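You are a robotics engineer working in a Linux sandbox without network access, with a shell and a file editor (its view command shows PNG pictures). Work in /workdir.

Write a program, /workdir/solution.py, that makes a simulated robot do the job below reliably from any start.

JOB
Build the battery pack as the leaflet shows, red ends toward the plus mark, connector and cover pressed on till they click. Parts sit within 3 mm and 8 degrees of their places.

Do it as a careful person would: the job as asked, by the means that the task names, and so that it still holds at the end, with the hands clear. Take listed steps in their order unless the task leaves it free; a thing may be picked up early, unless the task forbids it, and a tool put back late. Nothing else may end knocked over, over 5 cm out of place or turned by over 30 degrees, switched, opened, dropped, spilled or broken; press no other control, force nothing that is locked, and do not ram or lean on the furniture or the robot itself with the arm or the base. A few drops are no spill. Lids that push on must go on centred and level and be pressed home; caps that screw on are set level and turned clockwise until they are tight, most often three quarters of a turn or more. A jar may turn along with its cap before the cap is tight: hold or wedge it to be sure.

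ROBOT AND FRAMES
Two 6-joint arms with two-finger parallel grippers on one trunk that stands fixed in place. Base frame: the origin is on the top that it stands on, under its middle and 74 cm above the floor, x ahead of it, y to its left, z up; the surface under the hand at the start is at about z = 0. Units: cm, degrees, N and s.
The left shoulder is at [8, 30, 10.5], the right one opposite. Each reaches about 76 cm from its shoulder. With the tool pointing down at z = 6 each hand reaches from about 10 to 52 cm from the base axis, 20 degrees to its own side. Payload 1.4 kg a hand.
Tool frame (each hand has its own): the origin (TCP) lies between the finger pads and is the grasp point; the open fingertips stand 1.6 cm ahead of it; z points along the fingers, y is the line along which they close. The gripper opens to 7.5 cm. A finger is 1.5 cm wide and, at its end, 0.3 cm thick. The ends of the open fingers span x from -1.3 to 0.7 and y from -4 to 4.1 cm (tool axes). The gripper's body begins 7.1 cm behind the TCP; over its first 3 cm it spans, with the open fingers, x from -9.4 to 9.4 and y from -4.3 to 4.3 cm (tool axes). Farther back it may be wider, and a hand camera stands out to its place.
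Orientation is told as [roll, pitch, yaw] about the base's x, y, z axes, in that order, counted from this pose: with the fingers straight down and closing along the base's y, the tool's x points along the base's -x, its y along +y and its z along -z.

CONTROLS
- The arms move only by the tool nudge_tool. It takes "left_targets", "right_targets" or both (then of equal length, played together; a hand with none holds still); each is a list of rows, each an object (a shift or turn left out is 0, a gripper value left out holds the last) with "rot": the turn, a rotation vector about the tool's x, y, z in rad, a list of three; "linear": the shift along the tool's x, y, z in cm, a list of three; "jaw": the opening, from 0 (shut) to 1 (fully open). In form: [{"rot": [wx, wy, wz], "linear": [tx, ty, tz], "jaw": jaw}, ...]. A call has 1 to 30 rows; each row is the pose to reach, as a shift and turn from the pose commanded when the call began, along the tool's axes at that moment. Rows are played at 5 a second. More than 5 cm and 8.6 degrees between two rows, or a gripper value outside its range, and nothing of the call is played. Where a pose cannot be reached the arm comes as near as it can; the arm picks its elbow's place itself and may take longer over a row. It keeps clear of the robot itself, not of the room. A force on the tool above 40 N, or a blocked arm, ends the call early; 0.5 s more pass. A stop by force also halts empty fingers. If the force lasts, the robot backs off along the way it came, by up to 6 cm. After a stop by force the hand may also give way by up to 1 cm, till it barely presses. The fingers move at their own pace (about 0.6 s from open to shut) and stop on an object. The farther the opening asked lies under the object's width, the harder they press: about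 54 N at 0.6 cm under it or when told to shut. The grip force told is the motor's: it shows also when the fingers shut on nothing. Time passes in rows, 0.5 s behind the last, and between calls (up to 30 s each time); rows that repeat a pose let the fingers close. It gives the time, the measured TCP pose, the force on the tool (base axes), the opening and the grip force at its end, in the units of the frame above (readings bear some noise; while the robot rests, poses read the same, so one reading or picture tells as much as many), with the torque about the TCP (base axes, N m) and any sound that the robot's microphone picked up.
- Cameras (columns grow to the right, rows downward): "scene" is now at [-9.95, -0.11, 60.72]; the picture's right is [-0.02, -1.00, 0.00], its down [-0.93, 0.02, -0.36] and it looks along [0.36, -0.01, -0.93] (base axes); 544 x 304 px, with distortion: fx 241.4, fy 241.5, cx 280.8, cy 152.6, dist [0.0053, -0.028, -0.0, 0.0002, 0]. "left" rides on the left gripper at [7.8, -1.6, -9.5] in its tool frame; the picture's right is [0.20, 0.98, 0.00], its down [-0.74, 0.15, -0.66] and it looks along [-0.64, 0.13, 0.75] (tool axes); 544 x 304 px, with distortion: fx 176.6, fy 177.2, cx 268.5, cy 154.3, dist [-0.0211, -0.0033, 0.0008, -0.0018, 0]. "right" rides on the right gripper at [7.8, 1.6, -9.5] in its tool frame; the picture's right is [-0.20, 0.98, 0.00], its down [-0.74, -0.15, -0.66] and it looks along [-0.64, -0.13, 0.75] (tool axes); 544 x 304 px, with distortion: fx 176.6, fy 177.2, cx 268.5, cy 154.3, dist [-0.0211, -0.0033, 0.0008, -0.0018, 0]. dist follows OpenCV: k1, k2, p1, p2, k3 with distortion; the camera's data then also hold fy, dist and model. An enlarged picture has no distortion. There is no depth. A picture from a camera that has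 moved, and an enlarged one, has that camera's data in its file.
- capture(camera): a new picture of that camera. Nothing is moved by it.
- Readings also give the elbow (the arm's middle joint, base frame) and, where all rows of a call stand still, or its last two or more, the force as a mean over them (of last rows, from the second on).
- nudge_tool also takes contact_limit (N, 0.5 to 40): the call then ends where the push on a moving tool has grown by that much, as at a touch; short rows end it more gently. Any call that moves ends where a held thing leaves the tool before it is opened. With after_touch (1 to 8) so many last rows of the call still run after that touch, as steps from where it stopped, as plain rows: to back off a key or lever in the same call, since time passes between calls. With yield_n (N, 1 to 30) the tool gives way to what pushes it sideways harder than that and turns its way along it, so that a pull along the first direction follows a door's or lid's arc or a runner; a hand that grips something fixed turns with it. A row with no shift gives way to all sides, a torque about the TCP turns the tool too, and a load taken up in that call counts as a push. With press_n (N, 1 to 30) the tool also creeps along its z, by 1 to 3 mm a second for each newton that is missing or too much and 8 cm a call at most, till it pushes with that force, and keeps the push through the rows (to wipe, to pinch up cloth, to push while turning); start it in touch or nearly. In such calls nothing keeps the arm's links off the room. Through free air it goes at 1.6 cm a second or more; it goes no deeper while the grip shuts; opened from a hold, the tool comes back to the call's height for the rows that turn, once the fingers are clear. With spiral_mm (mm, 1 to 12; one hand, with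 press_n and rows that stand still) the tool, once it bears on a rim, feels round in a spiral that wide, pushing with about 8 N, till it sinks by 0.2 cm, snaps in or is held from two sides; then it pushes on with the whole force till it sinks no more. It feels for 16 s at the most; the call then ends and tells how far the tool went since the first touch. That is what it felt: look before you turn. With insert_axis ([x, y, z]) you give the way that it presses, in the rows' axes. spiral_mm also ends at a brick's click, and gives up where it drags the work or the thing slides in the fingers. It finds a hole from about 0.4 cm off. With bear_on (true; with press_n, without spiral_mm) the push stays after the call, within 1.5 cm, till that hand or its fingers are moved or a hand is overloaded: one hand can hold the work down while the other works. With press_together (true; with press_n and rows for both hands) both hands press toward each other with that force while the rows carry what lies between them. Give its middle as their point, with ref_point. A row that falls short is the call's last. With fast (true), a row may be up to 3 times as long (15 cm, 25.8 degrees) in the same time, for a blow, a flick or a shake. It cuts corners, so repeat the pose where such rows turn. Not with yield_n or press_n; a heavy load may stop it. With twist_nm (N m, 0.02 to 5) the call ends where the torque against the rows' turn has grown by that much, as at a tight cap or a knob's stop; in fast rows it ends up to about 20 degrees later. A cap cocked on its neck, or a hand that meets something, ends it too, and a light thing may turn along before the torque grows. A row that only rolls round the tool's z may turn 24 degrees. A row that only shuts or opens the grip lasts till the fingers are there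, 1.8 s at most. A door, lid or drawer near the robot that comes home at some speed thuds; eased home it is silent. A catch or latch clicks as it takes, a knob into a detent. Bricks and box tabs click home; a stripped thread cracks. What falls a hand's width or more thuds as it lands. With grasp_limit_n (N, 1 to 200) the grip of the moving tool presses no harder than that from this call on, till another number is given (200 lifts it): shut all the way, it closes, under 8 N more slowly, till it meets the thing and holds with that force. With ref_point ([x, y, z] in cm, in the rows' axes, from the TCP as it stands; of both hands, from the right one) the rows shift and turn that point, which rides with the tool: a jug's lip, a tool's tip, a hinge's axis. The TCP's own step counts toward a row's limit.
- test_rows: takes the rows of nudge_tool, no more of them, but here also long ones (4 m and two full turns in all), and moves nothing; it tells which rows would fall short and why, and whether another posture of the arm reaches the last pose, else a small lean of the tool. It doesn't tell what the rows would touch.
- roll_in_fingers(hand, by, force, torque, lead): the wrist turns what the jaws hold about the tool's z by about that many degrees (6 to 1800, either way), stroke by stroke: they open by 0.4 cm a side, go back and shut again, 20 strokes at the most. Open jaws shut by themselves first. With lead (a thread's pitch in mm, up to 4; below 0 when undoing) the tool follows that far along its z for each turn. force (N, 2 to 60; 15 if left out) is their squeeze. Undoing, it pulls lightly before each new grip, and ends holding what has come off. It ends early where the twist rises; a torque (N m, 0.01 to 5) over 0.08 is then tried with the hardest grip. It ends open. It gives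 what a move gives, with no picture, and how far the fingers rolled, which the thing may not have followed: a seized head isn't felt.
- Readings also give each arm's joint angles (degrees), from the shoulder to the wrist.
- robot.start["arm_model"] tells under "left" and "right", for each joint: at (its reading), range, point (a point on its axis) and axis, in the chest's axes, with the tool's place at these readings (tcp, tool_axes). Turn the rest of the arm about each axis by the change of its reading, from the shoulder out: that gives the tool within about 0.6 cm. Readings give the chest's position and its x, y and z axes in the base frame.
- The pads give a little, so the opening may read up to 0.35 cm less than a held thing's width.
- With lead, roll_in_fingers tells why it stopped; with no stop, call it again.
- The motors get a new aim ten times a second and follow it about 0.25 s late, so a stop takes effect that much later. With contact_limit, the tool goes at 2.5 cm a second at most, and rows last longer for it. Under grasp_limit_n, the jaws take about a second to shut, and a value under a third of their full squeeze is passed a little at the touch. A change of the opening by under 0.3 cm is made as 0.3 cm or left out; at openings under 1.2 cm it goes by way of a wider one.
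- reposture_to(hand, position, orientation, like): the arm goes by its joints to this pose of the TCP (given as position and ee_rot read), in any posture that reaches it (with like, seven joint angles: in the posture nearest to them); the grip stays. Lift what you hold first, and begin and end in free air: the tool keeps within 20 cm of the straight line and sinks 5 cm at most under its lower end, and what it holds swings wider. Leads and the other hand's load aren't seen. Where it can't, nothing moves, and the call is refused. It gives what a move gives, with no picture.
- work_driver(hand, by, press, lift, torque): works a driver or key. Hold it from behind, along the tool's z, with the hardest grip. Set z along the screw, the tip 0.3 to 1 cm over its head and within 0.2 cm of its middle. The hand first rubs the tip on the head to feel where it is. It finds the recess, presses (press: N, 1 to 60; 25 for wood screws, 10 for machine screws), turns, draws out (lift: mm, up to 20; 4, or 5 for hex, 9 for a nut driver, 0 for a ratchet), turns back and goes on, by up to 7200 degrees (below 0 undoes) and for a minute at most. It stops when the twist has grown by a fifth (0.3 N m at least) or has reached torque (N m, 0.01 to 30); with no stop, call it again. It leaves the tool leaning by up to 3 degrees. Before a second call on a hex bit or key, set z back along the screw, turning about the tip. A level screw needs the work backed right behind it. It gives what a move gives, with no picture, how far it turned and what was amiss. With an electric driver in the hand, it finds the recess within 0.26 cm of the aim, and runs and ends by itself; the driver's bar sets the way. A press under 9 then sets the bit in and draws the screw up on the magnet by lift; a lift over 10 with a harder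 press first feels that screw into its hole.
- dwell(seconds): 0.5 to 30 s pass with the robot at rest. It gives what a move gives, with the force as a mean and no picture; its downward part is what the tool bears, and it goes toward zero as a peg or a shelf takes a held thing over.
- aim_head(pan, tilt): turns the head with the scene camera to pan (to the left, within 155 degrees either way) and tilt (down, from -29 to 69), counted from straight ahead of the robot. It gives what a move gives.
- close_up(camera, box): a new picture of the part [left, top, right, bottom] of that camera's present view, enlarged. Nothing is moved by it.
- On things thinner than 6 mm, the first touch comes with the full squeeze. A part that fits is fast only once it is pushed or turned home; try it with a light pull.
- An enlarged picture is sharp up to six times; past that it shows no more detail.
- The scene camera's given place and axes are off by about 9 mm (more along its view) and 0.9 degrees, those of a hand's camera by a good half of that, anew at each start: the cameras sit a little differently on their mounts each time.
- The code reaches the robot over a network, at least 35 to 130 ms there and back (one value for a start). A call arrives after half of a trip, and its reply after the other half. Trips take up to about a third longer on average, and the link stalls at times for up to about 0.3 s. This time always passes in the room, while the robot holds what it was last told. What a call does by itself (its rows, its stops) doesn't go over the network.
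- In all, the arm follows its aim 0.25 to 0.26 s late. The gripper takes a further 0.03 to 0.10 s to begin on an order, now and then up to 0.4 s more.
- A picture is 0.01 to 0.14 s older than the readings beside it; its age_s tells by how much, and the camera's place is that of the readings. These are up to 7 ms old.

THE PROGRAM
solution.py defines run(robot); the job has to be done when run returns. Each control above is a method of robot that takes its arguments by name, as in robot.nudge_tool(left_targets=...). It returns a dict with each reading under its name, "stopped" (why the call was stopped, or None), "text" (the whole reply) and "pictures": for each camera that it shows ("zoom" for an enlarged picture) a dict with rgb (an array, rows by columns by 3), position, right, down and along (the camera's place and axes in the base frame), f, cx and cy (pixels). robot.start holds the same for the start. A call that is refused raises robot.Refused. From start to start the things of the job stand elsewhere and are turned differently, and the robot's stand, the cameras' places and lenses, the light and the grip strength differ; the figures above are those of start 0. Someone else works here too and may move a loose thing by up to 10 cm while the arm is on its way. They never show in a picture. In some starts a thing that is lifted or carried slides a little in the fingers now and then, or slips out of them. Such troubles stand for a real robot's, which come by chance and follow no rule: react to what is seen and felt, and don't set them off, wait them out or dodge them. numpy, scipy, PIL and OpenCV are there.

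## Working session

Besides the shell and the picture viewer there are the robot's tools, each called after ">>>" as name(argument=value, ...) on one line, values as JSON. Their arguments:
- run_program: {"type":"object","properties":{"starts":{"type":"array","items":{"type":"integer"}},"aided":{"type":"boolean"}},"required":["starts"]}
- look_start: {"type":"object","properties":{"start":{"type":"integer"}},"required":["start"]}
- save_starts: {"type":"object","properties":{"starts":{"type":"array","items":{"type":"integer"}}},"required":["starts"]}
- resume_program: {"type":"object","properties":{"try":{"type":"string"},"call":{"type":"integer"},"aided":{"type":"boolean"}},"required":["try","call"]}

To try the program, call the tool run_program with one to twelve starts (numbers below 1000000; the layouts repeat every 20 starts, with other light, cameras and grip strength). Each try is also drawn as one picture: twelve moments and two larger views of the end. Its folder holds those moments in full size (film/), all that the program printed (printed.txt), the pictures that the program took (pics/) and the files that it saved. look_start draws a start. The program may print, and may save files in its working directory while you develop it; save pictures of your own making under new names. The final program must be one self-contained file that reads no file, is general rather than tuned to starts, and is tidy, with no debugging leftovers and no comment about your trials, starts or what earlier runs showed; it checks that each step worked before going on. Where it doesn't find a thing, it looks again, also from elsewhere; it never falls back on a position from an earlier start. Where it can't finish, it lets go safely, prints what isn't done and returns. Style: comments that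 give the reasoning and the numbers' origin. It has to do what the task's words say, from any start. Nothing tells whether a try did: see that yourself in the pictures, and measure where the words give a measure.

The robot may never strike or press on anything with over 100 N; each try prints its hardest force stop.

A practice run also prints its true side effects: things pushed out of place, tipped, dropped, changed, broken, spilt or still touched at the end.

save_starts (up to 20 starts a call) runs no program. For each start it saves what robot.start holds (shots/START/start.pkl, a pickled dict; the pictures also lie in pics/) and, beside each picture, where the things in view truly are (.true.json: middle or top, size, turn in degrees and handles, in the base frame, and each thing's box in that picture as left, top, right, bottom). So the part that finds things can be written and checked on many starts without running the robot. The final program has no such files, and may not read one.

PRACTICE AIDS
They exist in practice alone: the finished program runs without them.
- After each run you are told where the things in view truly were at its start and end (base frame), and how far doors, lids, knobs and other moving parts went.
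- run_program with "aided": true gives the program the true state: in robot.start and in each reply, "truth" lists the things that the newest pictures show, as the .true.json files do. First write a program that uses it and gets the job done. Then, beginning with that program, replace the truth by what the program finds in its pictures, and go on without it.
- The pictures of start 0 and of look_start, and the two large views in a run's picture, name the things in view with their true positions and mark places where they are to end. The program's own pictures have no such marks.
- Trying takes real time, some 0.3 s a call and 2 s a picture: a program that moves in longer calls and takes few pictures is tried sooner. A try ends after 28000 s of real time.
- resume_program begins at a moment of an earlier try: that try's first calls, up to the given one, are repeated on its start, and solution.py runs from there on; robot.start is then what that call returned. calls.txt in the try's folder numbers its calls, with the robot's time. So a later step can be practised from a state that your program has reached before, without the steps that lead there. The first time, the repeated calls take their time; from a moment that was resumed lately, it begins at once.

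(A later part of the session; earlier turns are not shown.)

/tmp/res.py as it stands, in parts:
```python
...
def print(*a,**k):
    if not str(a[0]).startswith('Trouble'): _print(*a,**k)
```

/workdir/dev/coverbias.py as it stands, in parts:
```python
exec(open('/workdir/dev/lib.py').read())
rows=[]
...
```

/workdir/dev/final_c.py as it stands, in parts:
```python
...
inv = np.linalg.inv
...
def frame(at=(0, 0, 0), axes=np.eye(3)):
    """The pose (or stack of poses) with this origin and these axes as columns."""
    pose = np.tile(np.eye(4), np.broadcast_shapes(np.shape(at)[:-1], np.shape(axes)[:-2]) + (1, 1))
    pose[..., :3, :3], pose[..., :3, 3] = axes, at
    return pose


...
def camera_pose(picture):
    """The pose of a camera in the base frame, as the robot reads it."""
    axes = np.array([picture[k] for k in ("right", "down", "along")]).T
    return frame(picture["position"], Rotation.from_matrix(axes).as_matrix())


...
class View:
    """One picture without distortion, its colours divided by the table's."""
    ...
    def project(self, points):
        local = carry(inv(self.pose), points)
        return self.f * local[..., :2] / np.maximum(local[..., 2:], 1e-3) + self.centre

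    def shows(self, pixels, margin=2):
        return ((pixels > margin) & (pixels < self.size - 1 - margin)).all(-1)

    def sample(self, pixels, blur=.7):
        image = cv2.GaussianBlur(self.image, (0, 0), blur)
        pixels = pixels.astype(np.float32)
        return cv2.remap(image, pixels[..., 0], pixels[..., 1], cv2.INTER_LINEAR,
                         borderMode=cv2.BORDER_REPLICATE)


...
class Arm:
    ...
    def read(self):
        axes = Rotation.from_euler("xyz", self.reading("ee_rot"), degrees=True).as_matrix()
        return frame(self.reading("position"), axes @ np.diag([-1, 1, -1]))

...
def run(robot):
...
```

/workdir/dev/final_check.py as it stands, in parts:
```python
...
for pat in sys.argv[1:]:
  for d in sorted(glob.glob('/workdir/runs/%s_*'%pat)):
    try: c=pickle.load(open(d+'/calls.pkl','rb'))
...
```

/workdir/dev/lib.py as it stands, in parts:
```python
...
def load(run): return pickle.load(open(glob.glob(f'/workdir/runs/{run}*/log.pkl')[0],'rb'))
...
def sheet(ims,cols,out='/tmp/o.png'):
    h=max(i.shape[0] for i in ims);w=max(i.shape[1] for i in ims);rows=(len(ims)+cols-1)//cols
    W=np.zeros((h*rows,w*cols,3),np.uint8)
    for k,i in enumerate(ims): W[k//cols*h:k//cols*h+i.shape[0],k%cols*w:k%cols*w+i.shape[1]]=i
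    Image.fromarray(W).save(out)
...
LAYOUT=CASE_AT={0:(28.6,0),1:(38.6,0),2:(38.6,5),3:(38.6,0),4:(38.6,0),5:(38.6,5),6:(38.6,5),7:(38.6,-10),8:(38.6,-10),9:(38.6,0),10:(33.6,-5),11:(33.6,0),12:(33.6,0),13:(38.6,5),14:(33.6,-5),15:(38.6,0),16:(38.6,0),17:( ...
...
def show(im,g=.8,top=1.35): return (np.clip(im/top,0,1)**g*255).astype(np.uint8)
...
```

>>> run_program(starts=[10500,10521,10542,10563,10584,10605,10626,10647,10668,10689,10718,10739])

```text
start 10500: the program ran to its end; ended at 704 s after 465 calls; force stops 0; side effects: none; picture: runs/077_start10500/film.png
truly, at the start (base frame, cm): battery cell middle [15.9, 22.5, 1.5], turned 90.0 degrees; battery cell middle [15.9, 17.9, 1.5], turned 90.0 degrees; battery cell middle [15.9, 13.3, 1.5], turned 90.0 degrees; battery cell middle [15.9, 8.7, 1.5], turned 90.0 degrees; battery cell middle [15.9, 4.1, 1.5], turned 90.0 degrees; battery cell middle [15.4, -2.8, 1.4], turned 92.0 degrees; blue contact plate middle [15.9, -16.9, 1.4], turned -90.0 degrees; white contact plate middle [15.9, -6.5, 1.4], turned -90.0 degrees; white contact plate middle [15.9, -22.1, 1.4], turned -90.0 degrees; red contact plate middle [15.9, -11.7, 1.4], turned -90.0 degrees; protection board middle [0.6, -16.3, 0.9], turned 78.0 degrees; battery connector middle [36.0, -4.7, 0.8], turned -18.0 degrees; battery cover middle [38.2, 11.1, 0.6], turned -87.0 degrees; lid hinge middle [28.9, 36.0, 1.4], turned 0.0 degrees; lid hinge middle [28.9, 41.0, 1.4], turned 0.0 degrees; flat battery middle [37.4, 46.0, 1.3], turned -90.0 degrees
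truly, at the end (base frame, cm): battery connector middle [28.3, -12.3, 2.0], turned -90.0 degrees; battery cover middle [28.3, 0.0, 2.8], turned -90.0 degrees; processor middle [21.4, 51.8, 1.0], turned 0.0 degrees; radio card middle [21.4, 45.0, 1.0], turned -90.0 degrees; speaker middle [28.9, 52.5, 1.4], turned -90.0 degrees; memory stick middle [14.6, 39.8, 1.0], turned -90.0 degrees; speaker middle [28.9, 47.3, 1.4], turned -90.0 degrees; port board middle [21.4, 38.5, 1.3], turned -90.0 degrees; lid hinge middle [28.9, 41.0, 1.4], turned 0.0 degrees; coin cell middle [21.4, 33.0, 1.0], turned -90.0 degrees; lid hinge middle [28.9, 36.0, 1.4], turned 0.0 degrees; flat battery middle [37.4, 46.0, 1.3], turned -90.0 degrees; leaflet middle [54.3, 74.0, 13.3], turned -90.0 degrees
The pack is built.

start 10521: the program ran to its end; ended at 747 s after 502 calls; force stops 0; side effects: none; picture: runs/077_start10521/film.png
truly, at the start (base frame, cm): battery cell middle [25.9, 22.5, 1.5], turned 90.0 degrees; battery cell middle [25.9, 17.9, 1.5], turned 90.0 degrees; battery cell middle [25.9, 13.3, 1.5], turned 90.0 degrees; battery cell middle [25.9, 8.7, 1.5], turned 90.0 degrees; battery cell middle [25.9, 4.1, 1.5], turned 90.0 degrees; battery cell middle [25.9, -0.5, 1.5], turned 90.0 degrees; blue contact plate middle [25.9, -16.9, 1.4], turned -90.0 degrees; white contact plate middle [25.9, -6.5, 1.4], turned -90.0 degrees; white contact plate middle [25.9, -22.1, 1.4], turned -90.0 degrees; red contact plate middle [25.9, -11.7, 1.4], turned -90.0 degrees; protection board middle [43.1, -19.0, 0.9], turned -109.0 degrees; battery connector middle [43.5, 13.5, 0.8], turned -179.0 degrees; battery cover middle [50.0, 9.8, 0.6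], turned -92.0 degrees; lid hinge middle [38.9, 36.0, 1.4], turned 0.0 degrees; coin cell middle [31.4, 33.0, 1.0], turned -90.0 degrees; lid hinge middle [38.9, 41.0, 1.4], turned 0.0 degrees
truly, at the end (base frame, cm): battery connector middle [38.3, -12.3, 2.0], turned 90.0 degrees; battery cover middle [38.3, 0.0, 2.8], turned -90.0 degrees; memory stick middle [24.6, 50.0, 1.0], turned -90.0 degrees; processor middle [31.4, 51.8, 1.0], turned 0.0 degrees; memory stick middle [24.6, 39.8, 1.0], turned -90.0 degrees; radio card middle [31.4, 45.0, 1.0], turned -90.0 degrees; port board middle [31.4, 38.5, 1.3], turned -90.0 degrees; speaker middle [38.9, 52.5, 1.4], turned -90.0 degrees; speaker middle [38.9, 47.3, 1.4], turned -90.0 degrees; coin cell middle [31.4, 33.0, 1.0], turned -90.0 degrees; lid hinge middle [38.9, 41.0, 1.4], turned 0.0 degrees; lid hinge middle [38.9, 36.0, 1.4], turned 0.0 degrees; flat battery middle [47.4, 46.0, 1.3], turned -90.0 degrees
The pack is built.

start 10542: the program ran to its end; ended at 703 s after 483 calls; force stops 0; side effects: none; picture: runs/077_start10542/film.png
truly, at the start (base frame, cm): battery cell middle [25.9, 27.5, 1.5], turned 90.0 degrees; battery cell middle [25.9, 22.9, 1.5], turned 90.0 degrees; battery cell middle [25.9, 18.3, 1.5], turned 90.0 degrees; battery cell middle [25.9, 13.7, 1.5], turned 90.0 degrees; battery cell middle [25.9, 9.1, 1.5], turned 90.0 degrees; battery cell middle [26.2, 2.2, 1.4], turned 90.0 degrees; blue contact plate middle [25.9, -11.9, 1.4], turned -90.0 degrees; white contact plate middle [25.9, -17.1, 1.4], turned -90.0 degrees; red contact plate middle [25.9, -6.7, 1.4], turned -90.0 degrees; protection board middle [37.7, -15.1, 0.9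], turned 0.0 degrees; battery connector middle [51.6, -5.5, 0.8], turned -139.0 degrees; battery cover middle [48.5, 14.1, 0.6], turned -82.0 degrees; lid hinge middle [38.9, 41.0, 1.4], turned 0.0 degrees; coin cell middle [31.4, 38.0, 1.0], turned -90.0 degrees; port board middle [31.4, 43.5, 1.3], turned -90.0 degrees; lid hinge middle [38.9, 46.0, 1.4], turned 0.0 degrees
truly, at the end (base frame, cm): battery connector middle [38.3, -7.3, 2.0], turned 91.0 degrees; battery cover middle [38.3, 5.0, 2.8], turned -90.0 degrees; memory stick middle [24.6, 55.0, 1.0], turned -90.0 degrees; memory stick middle [24.6, 44.8, 1.0], turned -90.0 degrees; radio card middle [31.4, 50.0, 1.0], turned -90.0 degrees; processor middle [31.4, 56.8, 1.0], turned 0.0 degrees; port board middle [31.4, 43.5, 1.3], turned -90.0 degrees; coin cell middle [31.4, 38.0, 1.0], turned -90.0 degrees; speaker middle [38.9, 52.3, 1.4], turned -90.0 degrees; lid hinge middle [38.9, 46.0, 1.4], turned 0.0 degrees; speaker middle [38.9, 57.5, 1.4], turned -90.0 degrees; lid hinge middle [38.9, 41.0, 1.4], turned 0.0 degrees; flat battery middle [47.4, 51.0, 1.3], turned -90.0 degrees
The pack is built.

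start 10563: the program ran to its end; ended at 710 s after 513 calls; force stops 0; side effects: none; picture: runs/077_start10563/film.png
truly, at the start (base frame, cm): battery cell middle [25.9, 22.5, 1.5], turned 90.0 degrees; battery cell middle [25.9, 17.9, 1.5], turned 90.0 degrees; battery cell middle [25.9, 13.3, 1.5], turned 90.0 degrees; battery cell middle [25.9, 8.7, 1.5], turned 90.0 degrees; battery cell middle [25.9, 4.1, 1.5], turned 90.0 degrees; battery cell middle [25.9, -0.5, 1.5], turned 90.0 degrees; blue contact plate middle [25.9, -16.9, 1.4], turned -90.0 degrees; white contact plate middle [25.9, -6.5, 1.4], turned -90.0 degrees; white contact plate middle [25.9, -22.1, 1.4], turned -90.0 degrees; red contact plate middle [25.9, -11.7, 1.4], turned -90.0 degrees; protection board middle [36.6, -27.7, 0.9], turned -44.0 degrees; battery connector middle [35.3, -18.3, 0.8], turned 131.0 degrees; battery cover middle [47.6, 3.3, 0.6], turned -91.0 degrees; lid hinge middle [38.9, 36.0, 1.4], turned 0.0 degrees; coin cell middle [31.4, 33.0, 1.0], turned -90.0 degrees; lid hinge middle [38.9, 41.0, 1.4], turned 0.0 degrees
truly, at the end (base frame, cm): battery connector middle [38.3, -12.3, 2.0], turned 90.0 degrees; battery cover middle [38.3, 0.0, 2.8], turned -90.0 degrees; memory stick middle [24.6, 50.0, 1.0], turned -90.0 degrees; memory stick middle [24.6, 39.8, 1.0], turned -90.0 degrees; processor middle [31.4, 51.8, 1.0], turned 0.0 degrees; radio card middle [31.4, 45.0, 1.0], turned -90.0 degrees; port board middle [31.4, 38.5, 1.3], turned -90.0 degrees; speaker middle [38.9, 52.5, 1.4], turned -90.0 degrees; speaker middle [38.9, 47.3, 1.4], turned -90.0 degrees; coin cell middle [31.4, 33.0, 1.0], turned -90.0 degrees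; lid hinge middle [38.9, 41.0, 1.4], turned 0.0 degrees; lid hinge middle [38.9, 36.0, 1.4], turned 0.0 degrees; flat battery middle [47.4, 46.0, 1.3], turned -90.0 degrees
The pack is built.

start 10584: the program ran to its end; ended at 726 s after 510 calls; force stops 0; side effects: none; picture: runs/077_start10584/film.png
truly, at the start (base frame, cm): battery cell middle [25.9, 22.5, 1.5], turned 90.0 degrees; battery cell middle [25.9, 17.9, 1.5], turned 90.0 degrees; battery cell middle [25.9, 13.3, 1.5], turned 90.0 degrees; battery cell middle [25.9, 8.7, 1.5], turned 90.0 degrees; battery cell middle [25.9, 4.1, 1.5], turned 90.0 degrees; battery cell middle [26.0, -2.7, 1.4], turned 91.0 degrees; blue contact plate middle [25.9, -16.9, 1.4], turned -90.0 degrees; white contact plate middle [25.9, -6.5, 1.4], turned -90.0 degrees; white contact plate middle [25.9, -22.1, 1.4], turned -90.0 degrees; red contact plate middle [25.9, -11.7, 1.4], turned -90.0 degrees; protection board middle [30.1, -30.4, 0.9], turned -137.0 degrees; battery connector middle [43.8, -20.3, 0.8], turned 152.0 degrees; battery cover middle [47.7, 15.3, 0.6], turned -85.0 degrees; lid hinge middle [38.9, 36.0, 1.4], turned 0.0 degrees; coin cell middle [31.4, 33.0, 1.0], turned -90.0 degrees; lid hinge middle [38.9, 41.0, 1.4], turned 0.0 degrees
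truly, at the end (base frame, cm): battery cell middle [36.7, 7.1, 2.1], turned 0.0 degrees; battery connector middle [38.3, -12.3, 2.0], turned 90.0 degrees; battery cover middle [38.3, 0.0, 2.8], turned -89.0 degrees; memory stick middle [24.6, 50.0, 1.0], turned -90.0 degrees; memory stick middle [24.6, 39.8, 1.0], turned -90.0 degrees; processor middle [31.4, 51.8, 1.0], turned 0.0 degrees; radio card middle [31.4, 45.0, 1.0], turned -90.0 degrees; port board middle [31.4, 38.5, 1.3], turned -90.0 degrees; speaker middle [38.9, 52.5, 1.4], turned -90.0 degrees; speaker middle [38.9, 47.3, 1.4], turned -90.0 degrees; coin cell middle [31.4, 33.0, 1.0], turned -90.0 degrees; lid hinge middle [38.9, 41.0, 1.4], turned 0.0 degrees; lid hinge middle [38.9, 36.0, 1.4], turned 0.0 degrees; flat battery middle [47.4, 46.0, 1.3], turned -90.0 degrees
The pack is built.

start 10605: the program ran to its end; ended at 658 s after 468 calls; force stops 0; side effects: none; picture: runs/077_start10605/film.png
truly, at the start (base frame, cm): battery cell middle [25.9, 27.5, 1.5], turned 90.0 degrees; battery cell middle [25.9, 22.9, 1.5], turned 90.0 degrees; battery cell middle [25.9, 18.3, 1.5], turned 90.0 degrees; battery cell middle [25.9, 13.7, 1.5], turned 90.0 degrees; battery cell middle [25.9, 9.1, 1.5], turned 90.0 degrees; battery cell middle [25.5, 4.5, 1.5], turned 90.0 degrees; blue contact plate middle [25.9, -11.9, 1.4], turned -90.0 degrees; white contact plate middle [25.9, -1.5, 1.4], turned -90.0 degrees; white contact plate middle [25.9, -17.1, 1.4], turned -90.0 degrees; red contact plate middle [25.9, -6.7, 1.4], turned -90.0 degrees; protection board middle [42.7, -18.4, 0.9], turned 102.0 degrees; battery connector middle [35.9, -18.4, 0.8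], turned -87.0 degrees; battery cover middle [47.6, 18.2, 0.6], turned -85.0 degrees; lid hinge middle [38.9, 41.0, 1.4], turned 0.0 degrees; coin cell middle [31.4, 38.0, 1.0], turned -90.0 degrees; port board middle [31.4, 43.5, 1.3], turned -90.0 degrees
truly, at the end (base frame, cm): battery cell middle [36.7, 5.0, 2.1], turned 0.0 degrees; battery cell middle [39.1, 12.1, 2.1], turned -180.0 degrees; battery connector middle [38.3, -7.3, 2.0], turned -90.0 degrees; battery cover middle [38.3, 5.0, 2.8], turned -90.0 degrees; memory stick middle [24.6, 55.0, 1.0], turned -90.0 degrees; memory stick middle [24.6, 44.8, 1.0], turned -90.0 degrees; radio card middle [31.4, 50.0, 1.0], turned -90.0 degrees; processor middle [31.4, 56.8, 1.0], turned 0.0 degrees; port board middle [31.4, 43.5, 1.3], turned -90.0 degrees; coin cell middle [31.4, 38.0, 1.0], turned -90.0 degrees; speaker middle [38.9, 52.3, 1.4], turned -90.0 degrees; lid hinge middle [38.9, 46.0, 1.4], turned 0.0 degrees; speaker middle [38.9, 57.5, 1.4], turned -90.0 degrees; lid hinge middle [38.9, 41.0, 1.4], turned 0.0 degrees; flat battery middle [47.4, 51.0, 1.3], turned -90.0 degrees
The pack is built.

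start 10626: the program ran to its end; ended at 665 s after 474 calls; force stops 0; side effects: none; picture: runs/077_start10626/film.png
truly, at the start (base frame, cm): battery cell middle [25.9, 27.5, 1.5], turned 90.0 degrees; battery cell middle [25.9, 22.9, 1.5], turned 90.0 degrees; battery cell middle [25.9, 18.3, 1.5], turned 90.0 degrees; battery cell middle [25.9, 13.7, 1.5], turned 90.0 degrees; battery cell middle [25.9, 9.1, 1.5], turned 90.0 degrees; battery cell middle [25.9, 4.5, 1.5], turned 90.0 degrees; blue contact plate middle [25.9, -11.9, 1.4], turned -90.0 degrees; white contact plate middle [25.9, -1.5, 1.4], turned -90.0 degrees; white contact plate middle [25.9, -17.1, 1.4], turned -90.0 degrees; red contact plate middle [25.9, -6.7, 1.4], turned -90.0 degrees; protection board middle [42.8, -21.6, 0.9], turned -32.0 degrees; battery connector middle [32.9, -23.0, 0.8], turned -138.0 degrees; battery cover middle [47.7, 19.5, 0.6], turned -81.0 degrees; lid hinge middle [38.9, 41.0, 1.4], turned 0.0 degrees; coin cell middle [31.4, 38.0, 1.0], turned -90.0 degrees; port board middle [31.4, 43.5, 1.3], turned -90.0 degrees
truly, at the end (base frame, cm): battery cell middle [36.9, 4.9, 2.1], turned 0.0 degrees; battery connector middle [38.3, -7.3, 2.0], turned -90.0 degrees; battery cover middle [38.3, 5.0, 2.8], turned -90.0 degrees; memory stick middle [24.6, 55.0, 1.0], turned -90.0 degrees; memory stick middle [24.6, 44.8, 1.0], turned -90.0 degrees; radio card middle [31.4, 50.0, 1.0], turned -90.0 degrees; processor middle [31.4, 56.8, 1.0], turned 0.0 degrees; port board middle [31.4, 43.5, 1.3], turned -90.0 degrees; coin cell middle [31.4, 38.0, 1.0], turned -90.0 degrees; speaker middle [38.9, 52.3, 1.4], turned -90.0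 degrees; speaker middle [38.9, 57.5, 1.4], turned -90.0 degrees; lid hinge middle [38.9, 46.0, 1.4], turned 0.0 degrees; lid hinge middle [38.9, 41.0, 1.4], turned 0.0 degrees; flat battery middle [47.4, 51.0, 1.3], turned -90.0 degrees
The pack is built.

start 10647: the program ran to its end; ended at 728 s after 538 calls; force stops 0; side effects: none; picture: runs/077_start10647/film.png
truly, at the start (base frame, cm): battery cell middle [25.9, 12.5, 1.5], turned 90.0 degrees; battery cell middle [25.9, 7.9, 1.5], turned 90.0 degrees; battery cell middle [25.9, 3.3, 1.5], turned 90.0 degrees; battery cell middle [25.9, -1.3, 1.5], turned 90.0 degrees; battery cell middle [25.9, -5.9, 1.5], turned 90.0 degrees; battery cell middle [25.9, -10.5, 1.5], turned 90.0 degrees; blue contact plate middle [25.9, -26.9, 1.4], turned -90.0 degrees; white contact plate middle [25.9, -16.5, 1.4], turned -90.0 degrees; white contact plate middle [25.9, -32.1, 1.4], turned -90.0 degrees; red contact plate middle [25.9, -21.7, 1.4], turned -90.0 degrees; protection board middle [40.0, -38.7, 0.9], turned 41.0 degrees; battery connector middle [17.6, -11.9, 0.8], turned -51.0 degrees; battery cover middle [46.9, 5.7, 0.6], turned -80.0 degrees; lid hinge middle [38.9, 31.0, 1.4], turned 0.0 degrees; lid hinge middle [38.9, 26.0, 1.4], turned 0.0 degrees; speaker middle [38.9, 37.3, 1.4], turned -90.0 degrees
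truly, at the end (base frame, cm): battery connector middle [38.3, -22.3, 2.0], turned -90.0 degrees; battery cover middle [38.3, -10.0, 2.8], turned -89.0 degrees; memory stick middle [24.6, 40.0, 1.0], turned -90.0 degrees; processor middle [31.4, 41.8, 1.0], turned 0.0 degrees; radio card middle [31.4, 35.0, 1.0], turned -90.0 degrees; memory stick middle [24.6, 29.8, 1.0], turned -90.0 degrees; speaker middle [38.9, 42.5, 1.4], turned -90.0 degrees; speaker middle [38.9, 37.3, 1.4], turned -90.0 degrees; port board middle [31.4, 28.5, 1.3], turned -90.0 degrees; lid hinge middle [38.9, 31.0, 1.4], turned 0.0 degrees; coin cell middle [31.4, 23.0, 1.0], turned -90.0 degrees; lid hinge middle [38.9, 26.0, 1.4], turned 0.0 degrees; flat battery middle [47.4, 36.0, 1.3], turned -90.0 degrees
Trouble: the cell isn't where it was.
The pack is built.

start 10668: the program ran to its end; ended at 804 s after 645 calls; force stops 0; side effects: none; picture: runs/077_start10668/film.png
truly, at the start (base frame, cm): battery cell middle [25.9, 12.5, 1.5], turned 90.0 degrees; battery cell middle [25.9, 7.9, 1.5], turned 90.0 degrees; battery cell middle [25.9, 3.3, 1.5], turned 90.0 degrees; battery cell middle [25.9, -1.3, 1.5], turned 90.0 degrees; battery cell middle [25.9, -5.9, 1.5], turned 90.0 degrees; battery cell middle [25.9, -10.5, 1.5], turned 90.0 degrees; blue contact plate middle [25.9, -26.9, 1.4], turned -90.0 degrees; white contact plate middle [25.9, -16.5, 1.4], turned -90.0 degrees; white contact plate middle [25.9, -32.1, 1.4], turned -90.0 degrees; red contact plate middle [25.9, -21.7, 1.4], turned -90.0 degrees; protection board middle [31.6, -39.7, 0.9], turned 166.0 degrees; battery connector middle [51.6, -22.3, 0.8], turned -7.0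 degrees; battery cover middle [48.0, -5.2, 0.6], turned 82.0 degrees; lid hinge middle [38.9, 31.0, 1.4], turned 0.0 degrees; lid hinge middle [38.9, 26.0, 1.4], turned 0.0 degrees; speaker middle [38.9, 37.3, 1.4], turned -90.0 degrees
truly, at the end (base frame, cm): battery connector middle [38.3, -22.3, 2.0], turned 90.0 degrees; battery cover middle [38.3, -10.0, 2.8], turned -90.0 degrees; memory stick middle [24.6, 40.0, 1.0], turned -90.0 degrees; processor middle [31.4, 41.8, 1.0], turned 0.0 degrees; radio card middle [31.4, 35.0, 1.0], turned -90.0 degrees; memory stick middle [24.6, 29.8, 1.0], turned -90.0 degrees; speaker middle [38.9, 42.5, 1.4], turned -90.0 degrees; speaker middle [38.9, 37.3, 1.4], turned -90.0 degrees; port board middle [31.4, 28.5, 1.3], turned -90.0 degrees; lid hinge middle [38.9, 31.0, 1.4], turned 0.0 degrees; coin cell middle [31.4, 23.0, 1.0], turned -90.0 degrees; lid hinge middle [38.9, 26.0, 1.4], turned 0.0 degrees; flat battery middle [47.4, 36.0, 1.3], turned -90.0 degrees
Trouble: the cover has slipped out of the fingers.
Trouble: the cover is held back by something.
The pack is built.

start 10689: the program ran to its end; ended at 650 s after 464 calls; force stops 0; side effects: none; picture: runs/077_start10689/film.png
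truly, at the start (base frame, cm): battery cell middle [25.9, 22.5, 1.5], turned 90.0 degrees; battery cell middle [25.9, 17.9, 1.5], turned 90.0 degrees; battery cell middle [25.9, 13.3, 1.5], turned 90.0 degrees; battery cell middle [25.9, 8.7, 1.5], turned 90.0 degrees; battery cell middle [25.9, 4.1, 1.5], turned 90.0 degrees; battery cell middle [26.1, -2.3, 1.4], turned 95.0 degrees; blue contact plate middle [25.9, -16.9, 1.4], turned -90.0 degrees; white contact plate middle [25.9, -6.5, 1.4], turned -90.0 degrees; white contact plate middle [25.9, -22.1, 1.4], turned -90.0 degrees; red contact plate middle [25.9, -11.7, 1.4], turned -90.0 degrees; protection board middle [31.4, -34.9, 0.9], turned -164.0 degrees; battery connector middle [22.3, -29.6, 0.8], turned 121.0 degrees; battery cover middle [48.5, 12.8, 0.6], turned -85.0 degrees; lid hinge middle [38.9, 36.0, 1.4], turned 0.0 degrees; coin cell middle [31.4, 33.0, 1.0], turned -90.0 degrees; lid hinge middle [38.9, 41.0, 1.4], turned 0.0 degrees
truly, at the end (base frame, cm): battery connector middle [38.3, -12.3, 2.0], turned 90.0 degrees; battery cover middle [38.3, 0.0, 2.8], turned -90.0 degrees; memory stick middle [24.6, 50.0, 1.0], turned -90.0 degrees; memory stick middle [24.6, 39.8, 1.0], turned -90.0 degrees; processor middle [31.4, 51.8, 1.0], turned 0.0 degrees; radio card middle [31.4, 45.0, 1.0], turned -90.0 degrees; port board middle [31.4, 38.5, 1.3], turned -90.0 degrees; speaker middle [38.9, 52.5, 1.4], turned -90.0 degrees; speaker middle [38.9, 47.3, 1.4], turned -90.0 degrees; coin cell middle [31.4, 33.0, 1.0], turned -90.0 degrees; lid hinge middle [38.9, 41.0, 1.4], turned 0.0 degrees; lid hinge middle [38.9, 36.0, 1.4], turned 0.0 degrees; flat battery middle [47.4,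 46.0, 1.3], turned -90.0 degrees
The pack is built.

start 10718: the program ran to its end; ended at 714 s after 552 calls; force stops 0; side effects: none; picture: runs/077_start10718/film.png
truly, at the start (base frame, cm): battery cell middle [25.9, 32.5, 1.5], turned 90.0 degrees; battery cell middle [25.9, 27.9, 1.5], turned 90.0 degrees; battery cell middle [26.4, 23.3, 1.5], turned 90.0 degrees; battery cell middle [25.9, 18.7, 1.5], turned 90.0 degrees; battery cell middle [25.9, 14.1, 1.5], turned 90.0 degrees; battery cell middle [26.0, 6.6, 1.4], turned 91.0 degrees; blue contact plate middle [25.9, -6.9, 1.4], turned -90.0 degrees; white contact plate middle [25.9, 3.5, 1.4], turned -90.0 degrees; white contact plate middle [25.9, -12.1, 1.4], turned -90.0 degrees; red contact plate middle [25.9, -1.7, 1.4], turned -90.0 degrees; protection board middle [28.6, -22.6, 0.9], turned -45.0 degrees; battery connector middle [18.2, -0.1, 0.8], turned 27.0 degrees; battery cover middle [46.3, 22.9, 0.6], turned -73.0 degrees; coin cell middle [31.4, 43.0, 1.0], turned -90.0 degrees; lid hinge middle [38.9, 46.0, 1.4], turned 0.0 degrees; port board middle [31.4, 48.5, 1.3], turned -90.0 degrees
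truly, at the end (base frame, cm): battery cell middle [39.1, 10.0, 2.1], turned 0.0 degrees; battery cell middle [39.1, 17.1, 2.1], turned -180.0 degrees; battery connector middle [38.3, -2.3, 2.0], turned -90.0 degrees; battery cover middle [38.3, 10.0, 2.8], turned -90.0 degrees; memory stick middle [24.6, 49.8, 1.0], turned -90.0 degrees; memory stick middle [24.6, 60.0, 1.0], turned -90.0 degrees; port board middle [31.4, 48.5, 1.3], turned -90.0 degrees; radio card middle [31.4, 55.0, 1.0], turned -90.0 degrees; coin cell middle [31.4, 43.0, 1.0], turned -90.0 degrees; processor middle [31.4, 61.8, 1.0], turned 0.0 degrees; lid hinge middle [38.9, 51.0, 1.4], turned 0.0 degrees; lid hinge middle [38.9, 46.0, 1.4], turned 0.0 degrees; speaker middle [38.9, 57.3, 1.4], turned -90.0 degrees; speaker middle [38.9, 62.5, 1.4], turned -90.0 degrees; flat battery middle [47.4, 56.0, 1.3], turned -90.0 degrees
The pack is built.

start 10739: the program ran to its end; ended at 782 s after 536 calls; force stops 0; side effects: none; picture: runs/077_start10739/film.png
truly, at the start (base frame, cm): battery cell middle [20.9, 17.5, 1.5], turned 90.0 degrees; battery cell middle [20.9, 12.9, 1.5], turned 90.0 degrees; battery cell middle [20.9, 8.3, 1.5], turned 90.0 degrees; battery cell middle [20.9, 3.7, 1.5], turned 90.0 degrees; battery cell middle [20.9, -0.9, 1.5], turned 90.0 degrees; battery cell middle [20.9, -5.5, 1.5], turned 90.0 degrees; blue contact plate middle [20.9, -21.9, 1.4], turned -90.0 degrees; white contact plate middle [20.9, -11.5, 1.4], turned -90.0 degrees; white contact plate middle [20.9, -27.1, 1.4], turned -90.0 degrees; red contact plate middle [20.9, -16.7, 1.4], turned -90.0 degrees; protection board middle [1.8, -13.0, 0.9],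 turned -32.0 degrees; battery connector middle [38.5, -33.7, 0.8], turned 22.0 degrees; battery cover middle [43.4, 17.9, 0.7], turned -94.0 degrees; lid hinge middle [33.9, 31.0, 1.4], turned 0.0 degrees; lid hinge middle [33.9, 36.0, 1.4], turned 0.0 degrees; flat battery middle [42.4, 41.0, 1.3], turned -90.0 degrees
truly, at the end (base frame, cm): battery connector middle [33.3, -17.3, 2.0], turned 90.0 degrees; battery cover middle [33.3, -5.0, 2.8], turned -90.0 degrees; memory stick middle [19.6, 45.0, 1.0], turned -90.0 degrees; processor middle [26.4, 46.8, 1.0], turned 0.0 degrees; radio card middle [26.4, 40.0, 1.0], turned -90.0 degrees; memory stick middle [19.6, 34.8, 1.0], turned -90.0 degrees; speaker middle [33.9, 47.5, 1.4], turned -90.0 degrees; speaker middle [33.9, 42.3, 1.4], turned -90.0 degrees; port board middle [26.4, 33.5, 1.3], turned -90.0 degrees; lid hinge middle [33.9, 36.0, 1.4], turned 0.0 degrees; coin cell middle [26.4, 28.0, 1.0], turned -90.0 degrees; lid hinge middle [33.9, 31.0, 1.4], turned 0.0 degrees; flat battery middle [42.4, 41.0, 1.3], turned -90.0 degrees
Trouble: the connector has slipped out of the fingers.
The pack is built.
```

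```bash
cd /workdir && cat > /tmp/pol2.py <<'E'
exec(open('dev/lib.py').read())
ims=[]
for d in sorted(glob.glob('runs/%s_*'%sys.argv[1])):
    jx,jy=LAYOUT[int(d.split('start')[1])%20];fs=sorted(glob.glob(d+'/pics/*zoom.png'));best=(-1,None)
    for f in fs[int(len(fs)*.55):]:
        j=json.load(open(f[:-3]+'json'));j['rgb']=np.array(Image.open(f).convert('RGB'));v=View(j,200.,camera_pose(j))
        A,B=np.meshgrid(np.arange(16,-16,-.075),np.arange(5.5,-5.5,-.075))
        uv=v.project(np.stack([jx-.6+B,jy+A,0*A+2.6],-1));im=v.sample(uv,.4)*v.shows(uv)[...,None]
        teal=((im[...,1]>1.35*im[...,0])&(im[...,1]>.85*im[...,2])&(im[...,1]>.15))
        seg=[teal[:,a:a+95].sum() for a in(70,165,260)]
        sc=min(seg)*3+sum(seg)
        if sc>best[0]: best=(sc,im,f)
    im=show(best[1]/np.percentile(best[1],98),.75,1).copy();cv2.putText(im,d[-5:]+' '+best[2].split('/')[-1][:3],(2,12),0,.45,(255,255,0),1);ims.append(im)
sheet(ims,3)
E
python3 /tmp/pol2.py 077
```

```text
(no output)
```

View /tmp/o.png

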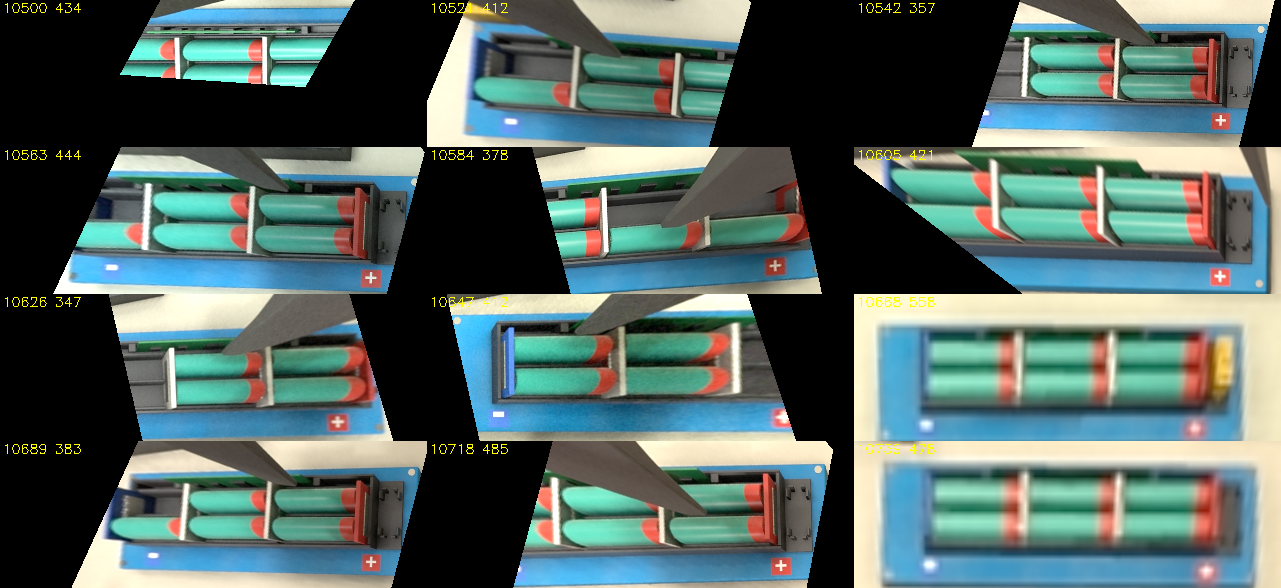

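View /workdir/runs/077_start10668/film.png

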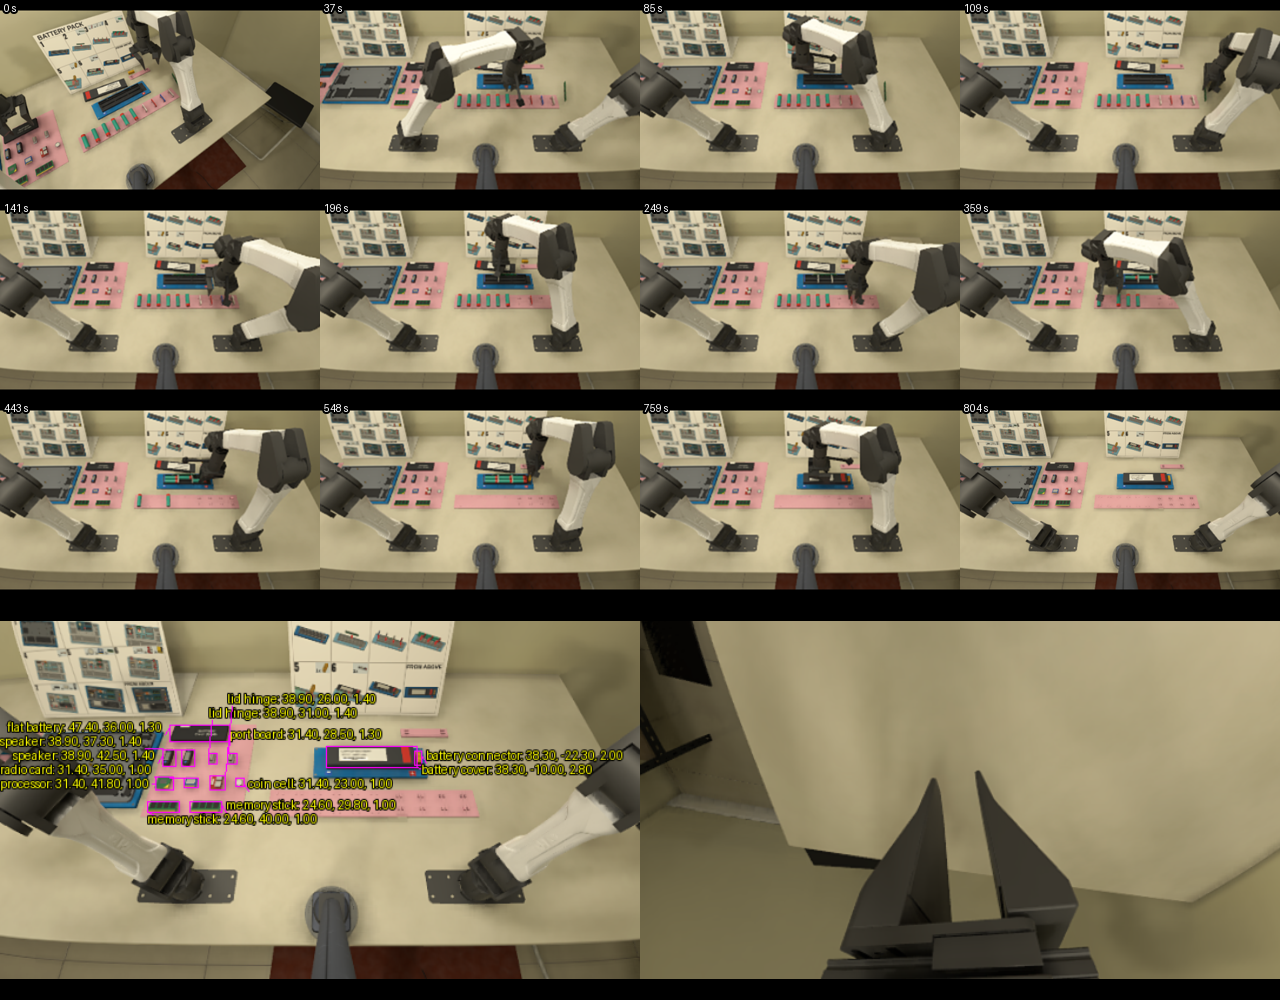

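```bash
cd /workdir && cat > /tmp/tr.py <<'E'
import glob,cv2,numpy as np,json,sys
def strip(run,before,after,k=0):
    d='/workdir/runs/'+run;fs=sorted(glob.glob(d+'/pics/*zoom.png'))
    J=[json.load(open(f[:-3]+'json')) for f in fs];head=[j['position'][2]>50 for j in J]
    st=[i for i in range(1,len(fs)) if head[i] and not head[i-1]]
    i=st[k];hand=[n for n in range(i) if not head[n]][-before:]
    sel=hand+[i,i+5]+[n for n in range(i,len(fs)) if not head[n]][:after]
    out=[]
    for n in sel:
        im=cv2.resize(cv2.imread(fs[n]),(240,134),interpolation=cv2.INTER_AREA);im=((im/255.)**.75*255).astype(np.uint8);cv2.putText(im,run[-5:]+' '+fs[n].split('/')[-1][:3],(2,12),0,.45,(0,0,255),1);out.append(im)
    while len(out)%6: out.append(out[0]*0)
    print(run,len(st));return out
ims=strip('077_start10668',26,8)+strip('077_start10739',14,2)+strip('077_start10647',8,2)
cv2.imwrite('/tmp/o.png',np.vstack([np.hstack(ims[i:i+6]) for i in range(0,len(ims),6)]))
E
python3 /tmp/tr.py
```

```text
077_start10668 2
077_start10739 1
077_start10647 1
```

View /tmp/o.png

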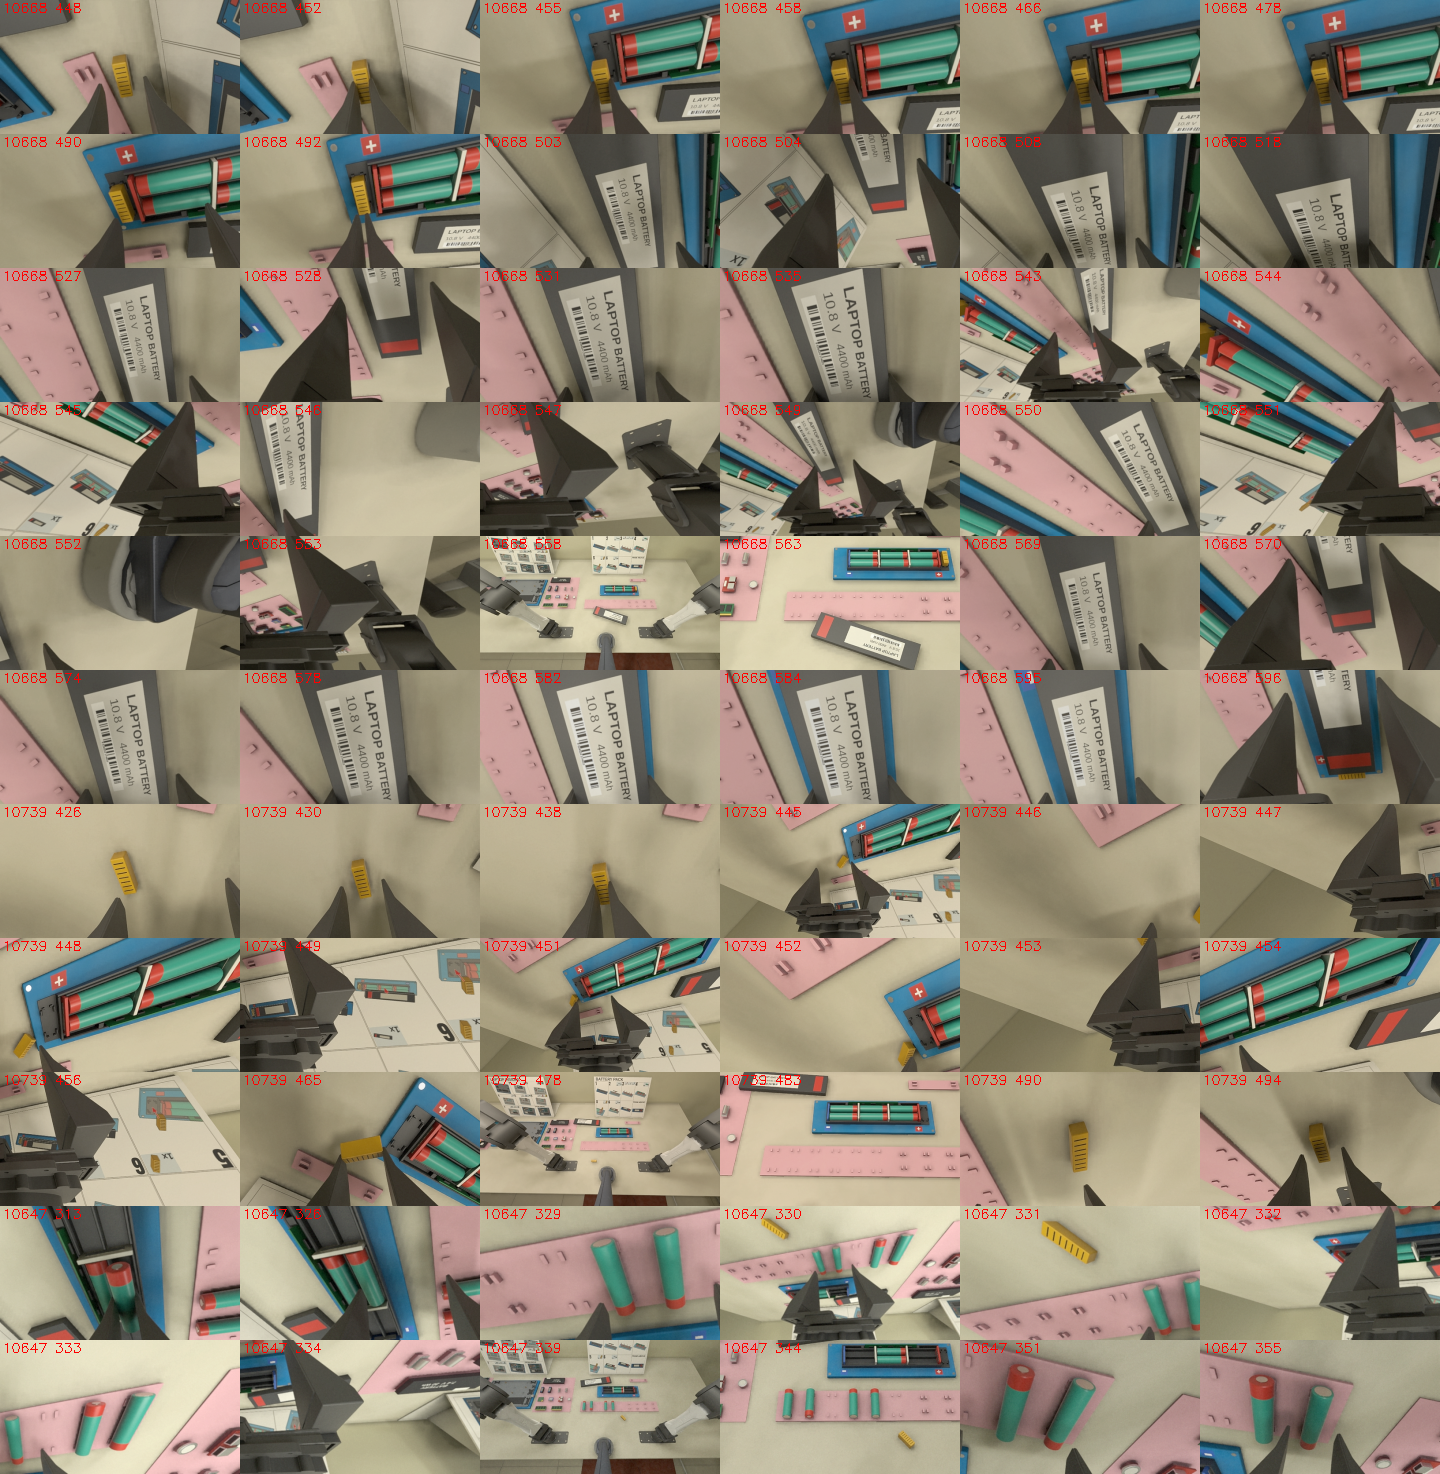

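```bash
cd /workdir && awk '$1>=520{printf "%s:%s:%s ", $1,int($2),substr($4,1,3)}' runs/077_start10668/calls.txt; python3 - <<'E'
exec(open('dev/lib.py').read())
fs=[f for f in sorted(glob.glob('runs/077_start10668/pics/*zoom.png')) if int(f.split('/')[-1][:3])>=578]
M=frame((7.8,1.6,-9.5),Rotation.from_matrix(np.array([[-.2,.98,0],[-.74,-.15,-.66],[-.64,-.13,.75]]).T).as_matrix())
ims=[];print()
for f in fs:
    j=json.load(open(f[:-3]+'json'));n=f.split('/')[-1][:3]
    if j['position'][2]>50 and not(j['f']<300 or abs(j['cx']-272)<120 and abs(j['cy']-152)<120): continue
    H=camera_pose(j)@inv(M);print(n,H[:3,3].round(1),Rotation.from_matrix(H[:3,:3]@np.diag([-1,1,-1])).as_euler('xyz',degrees=True).round(0),end=' | ')
    im=cv2.resize(np.array(Image.open(f).convert('RGB')),(272,152),interpolation=cv2.INTER_AREA);im=show(im/255,.75,1);cv2.putText(im,n,(2,12),0,.45,(255,0,0),1);ims.append(im)
sheet(ims,5)
E
```

```text
520:660:clo 521:660:clo 522:660:clo 523:669:nud 524:669:clo 525:669:clo 526:670:nud 527:672:nud 528:673:nud 529:673:clo 530:674:nud 531:675:nud 532:676:nud 533:676:clo 534:678:nud 535:684:nud 536:684:clo 537:685:nud 538:685:clo 539:687:nud 540:687:nud 541:688:nud 542:689:nud 543:691:nud 544:693:nud 545:694:rep 546:695:nud 547:696:nud 548:697:nud 549:697:clo 550:697:clo 551:699:nud 552:699:clo 553:700:nud 554:701:nud 555:702:nud 556:703:nud 557:704:nud 558:705:nud 559:707:nud 560:708:rep 561:708:nud 562:710:nud 563:710:clo 564:711:nud 565:712:nud 566:713:nud 567:714:nud 568:715:nud 569:716:nud 570:718:nud 571:719:nud 572:720:nud 573:721:nud 574:722:nud 575:723:nud 576:724:nud 577:726:nud 578:727:nud 579:728:rep 580:729:nud 581:738:nud 582:740:nud 583:740:clo 584:740:clo 585:740:clo 586:740:clo 587:740:clo 588:742:nud 589:742:clo 590:742:clo 591:742:clo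 592:743:clo 593:743:clo 594:748:nud 595:749:nud 596:750:nud 597:751:nud 598:752:nud 599:753:nud 600:754:rep 601:756:nud 602:757:nud 603:758:rep 604:759:nud 605:759:nud 606:761:nud 607:766:nud 608:766:clo 609:766:clo 610:766:clo 611:766:clo 612:766:clo 613:768:nud 614:768:clo 615:768:clo 616:769:clo 617:769:clo 618:769:clo 619:774:nud 620:775:nud 621:781:nud 622:782:aim 623:782:clo 624:782:clo 625:782:clo 626:782:clo 627:782:clo 628:782:clo 629:782:clo 630:782:clo 631:782:clo 632:782:clo 633:785:nud 634:790:nud 635:791:clo 636:791:clo 637:793:nud 638:793:clo 639:794:nud 640:795:nud 641:796:rep 642:796:nud 643:797:nud 644:798:nud 645:804:nud 
578 [16.2 -2.5  2.2] [ 1. 13. 71.] | 582 [38.2 -9.   8.4] [  2.  17. -89.] | 584 [38.3 -9.   5.9] [  3.  18. -89.] | 595 [38.2 -9.   7.3] [  2.  18. -89.] | 596 [38.2 -9.   7.3] [  2.  18. -89.] | 598 [38.3 -9.9  7.6] [  3.  18. -89.] | 609 [38.2 -9.9  7.5] [  2.  18. -89.] | 630 [33.7 -9.1  7.1] [-1. -2. 90.] | 631 [33.7 -9.1  7.1] [-1. -2. 90.] | 632 [33.7 -9.1  7.1] [-1. -2. 90.] | 633 [33.7 -9.1  7.1] [-1. -2. 90.] | 634 [33.7 -9.1  7.1] [-1. -2. 90.] | 636 [42.8 -9.2  7.2] [-2. -2. 91.] | 637 [42.8 -9.2  7.2] [-2. -2. 91.] | 638 [42.8 -9.2  7.2] [-2. -2. 91.] | 639 [42.8 -9.2  7.2] [-2. -2. 91.] | 640 [42.8 -9.2  7.2] [-2. -2. 91.] | 656 [33.7 -9.1  7. ] [-1. -2. 90.] | 657 [33.7 -9.1  7. ] [-1. -2. 90.] | 658 [33.7 -9.1  7. ] [-1. -2. 90.] | 659 [33.7 -9.1  7. ] [-1. -2. 90.] | 660 [33.7 -9.1  7. ] [-1. -2. 90.] | 662 [42.8 -9.   7.4] [-2. -2. 90.] | 663 [42.8 -9.   7.4] [-2. -2. 90.] | 664 [42.8 -9.   7.4] [-2. -2. 90.] | 665 [42.8 -9.   7.4] [-2. -2. 90.] | 666 [42.8 -9.   7.4] [-2. -2. 90.] | 671 [-2.2  0.  51. ] [  30.   68. -148.] | 676 [-2.2  0.  51. ] [  30.   68. -148.] | 683 [37.9 -9.5  8.2] [-2. -2. 90.] | 684 [37.9 -9.5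  8.2] [-2. -2. 90.] | 686 [38.1 -9.4  7.8] [-2. -2. 90.] | 
```

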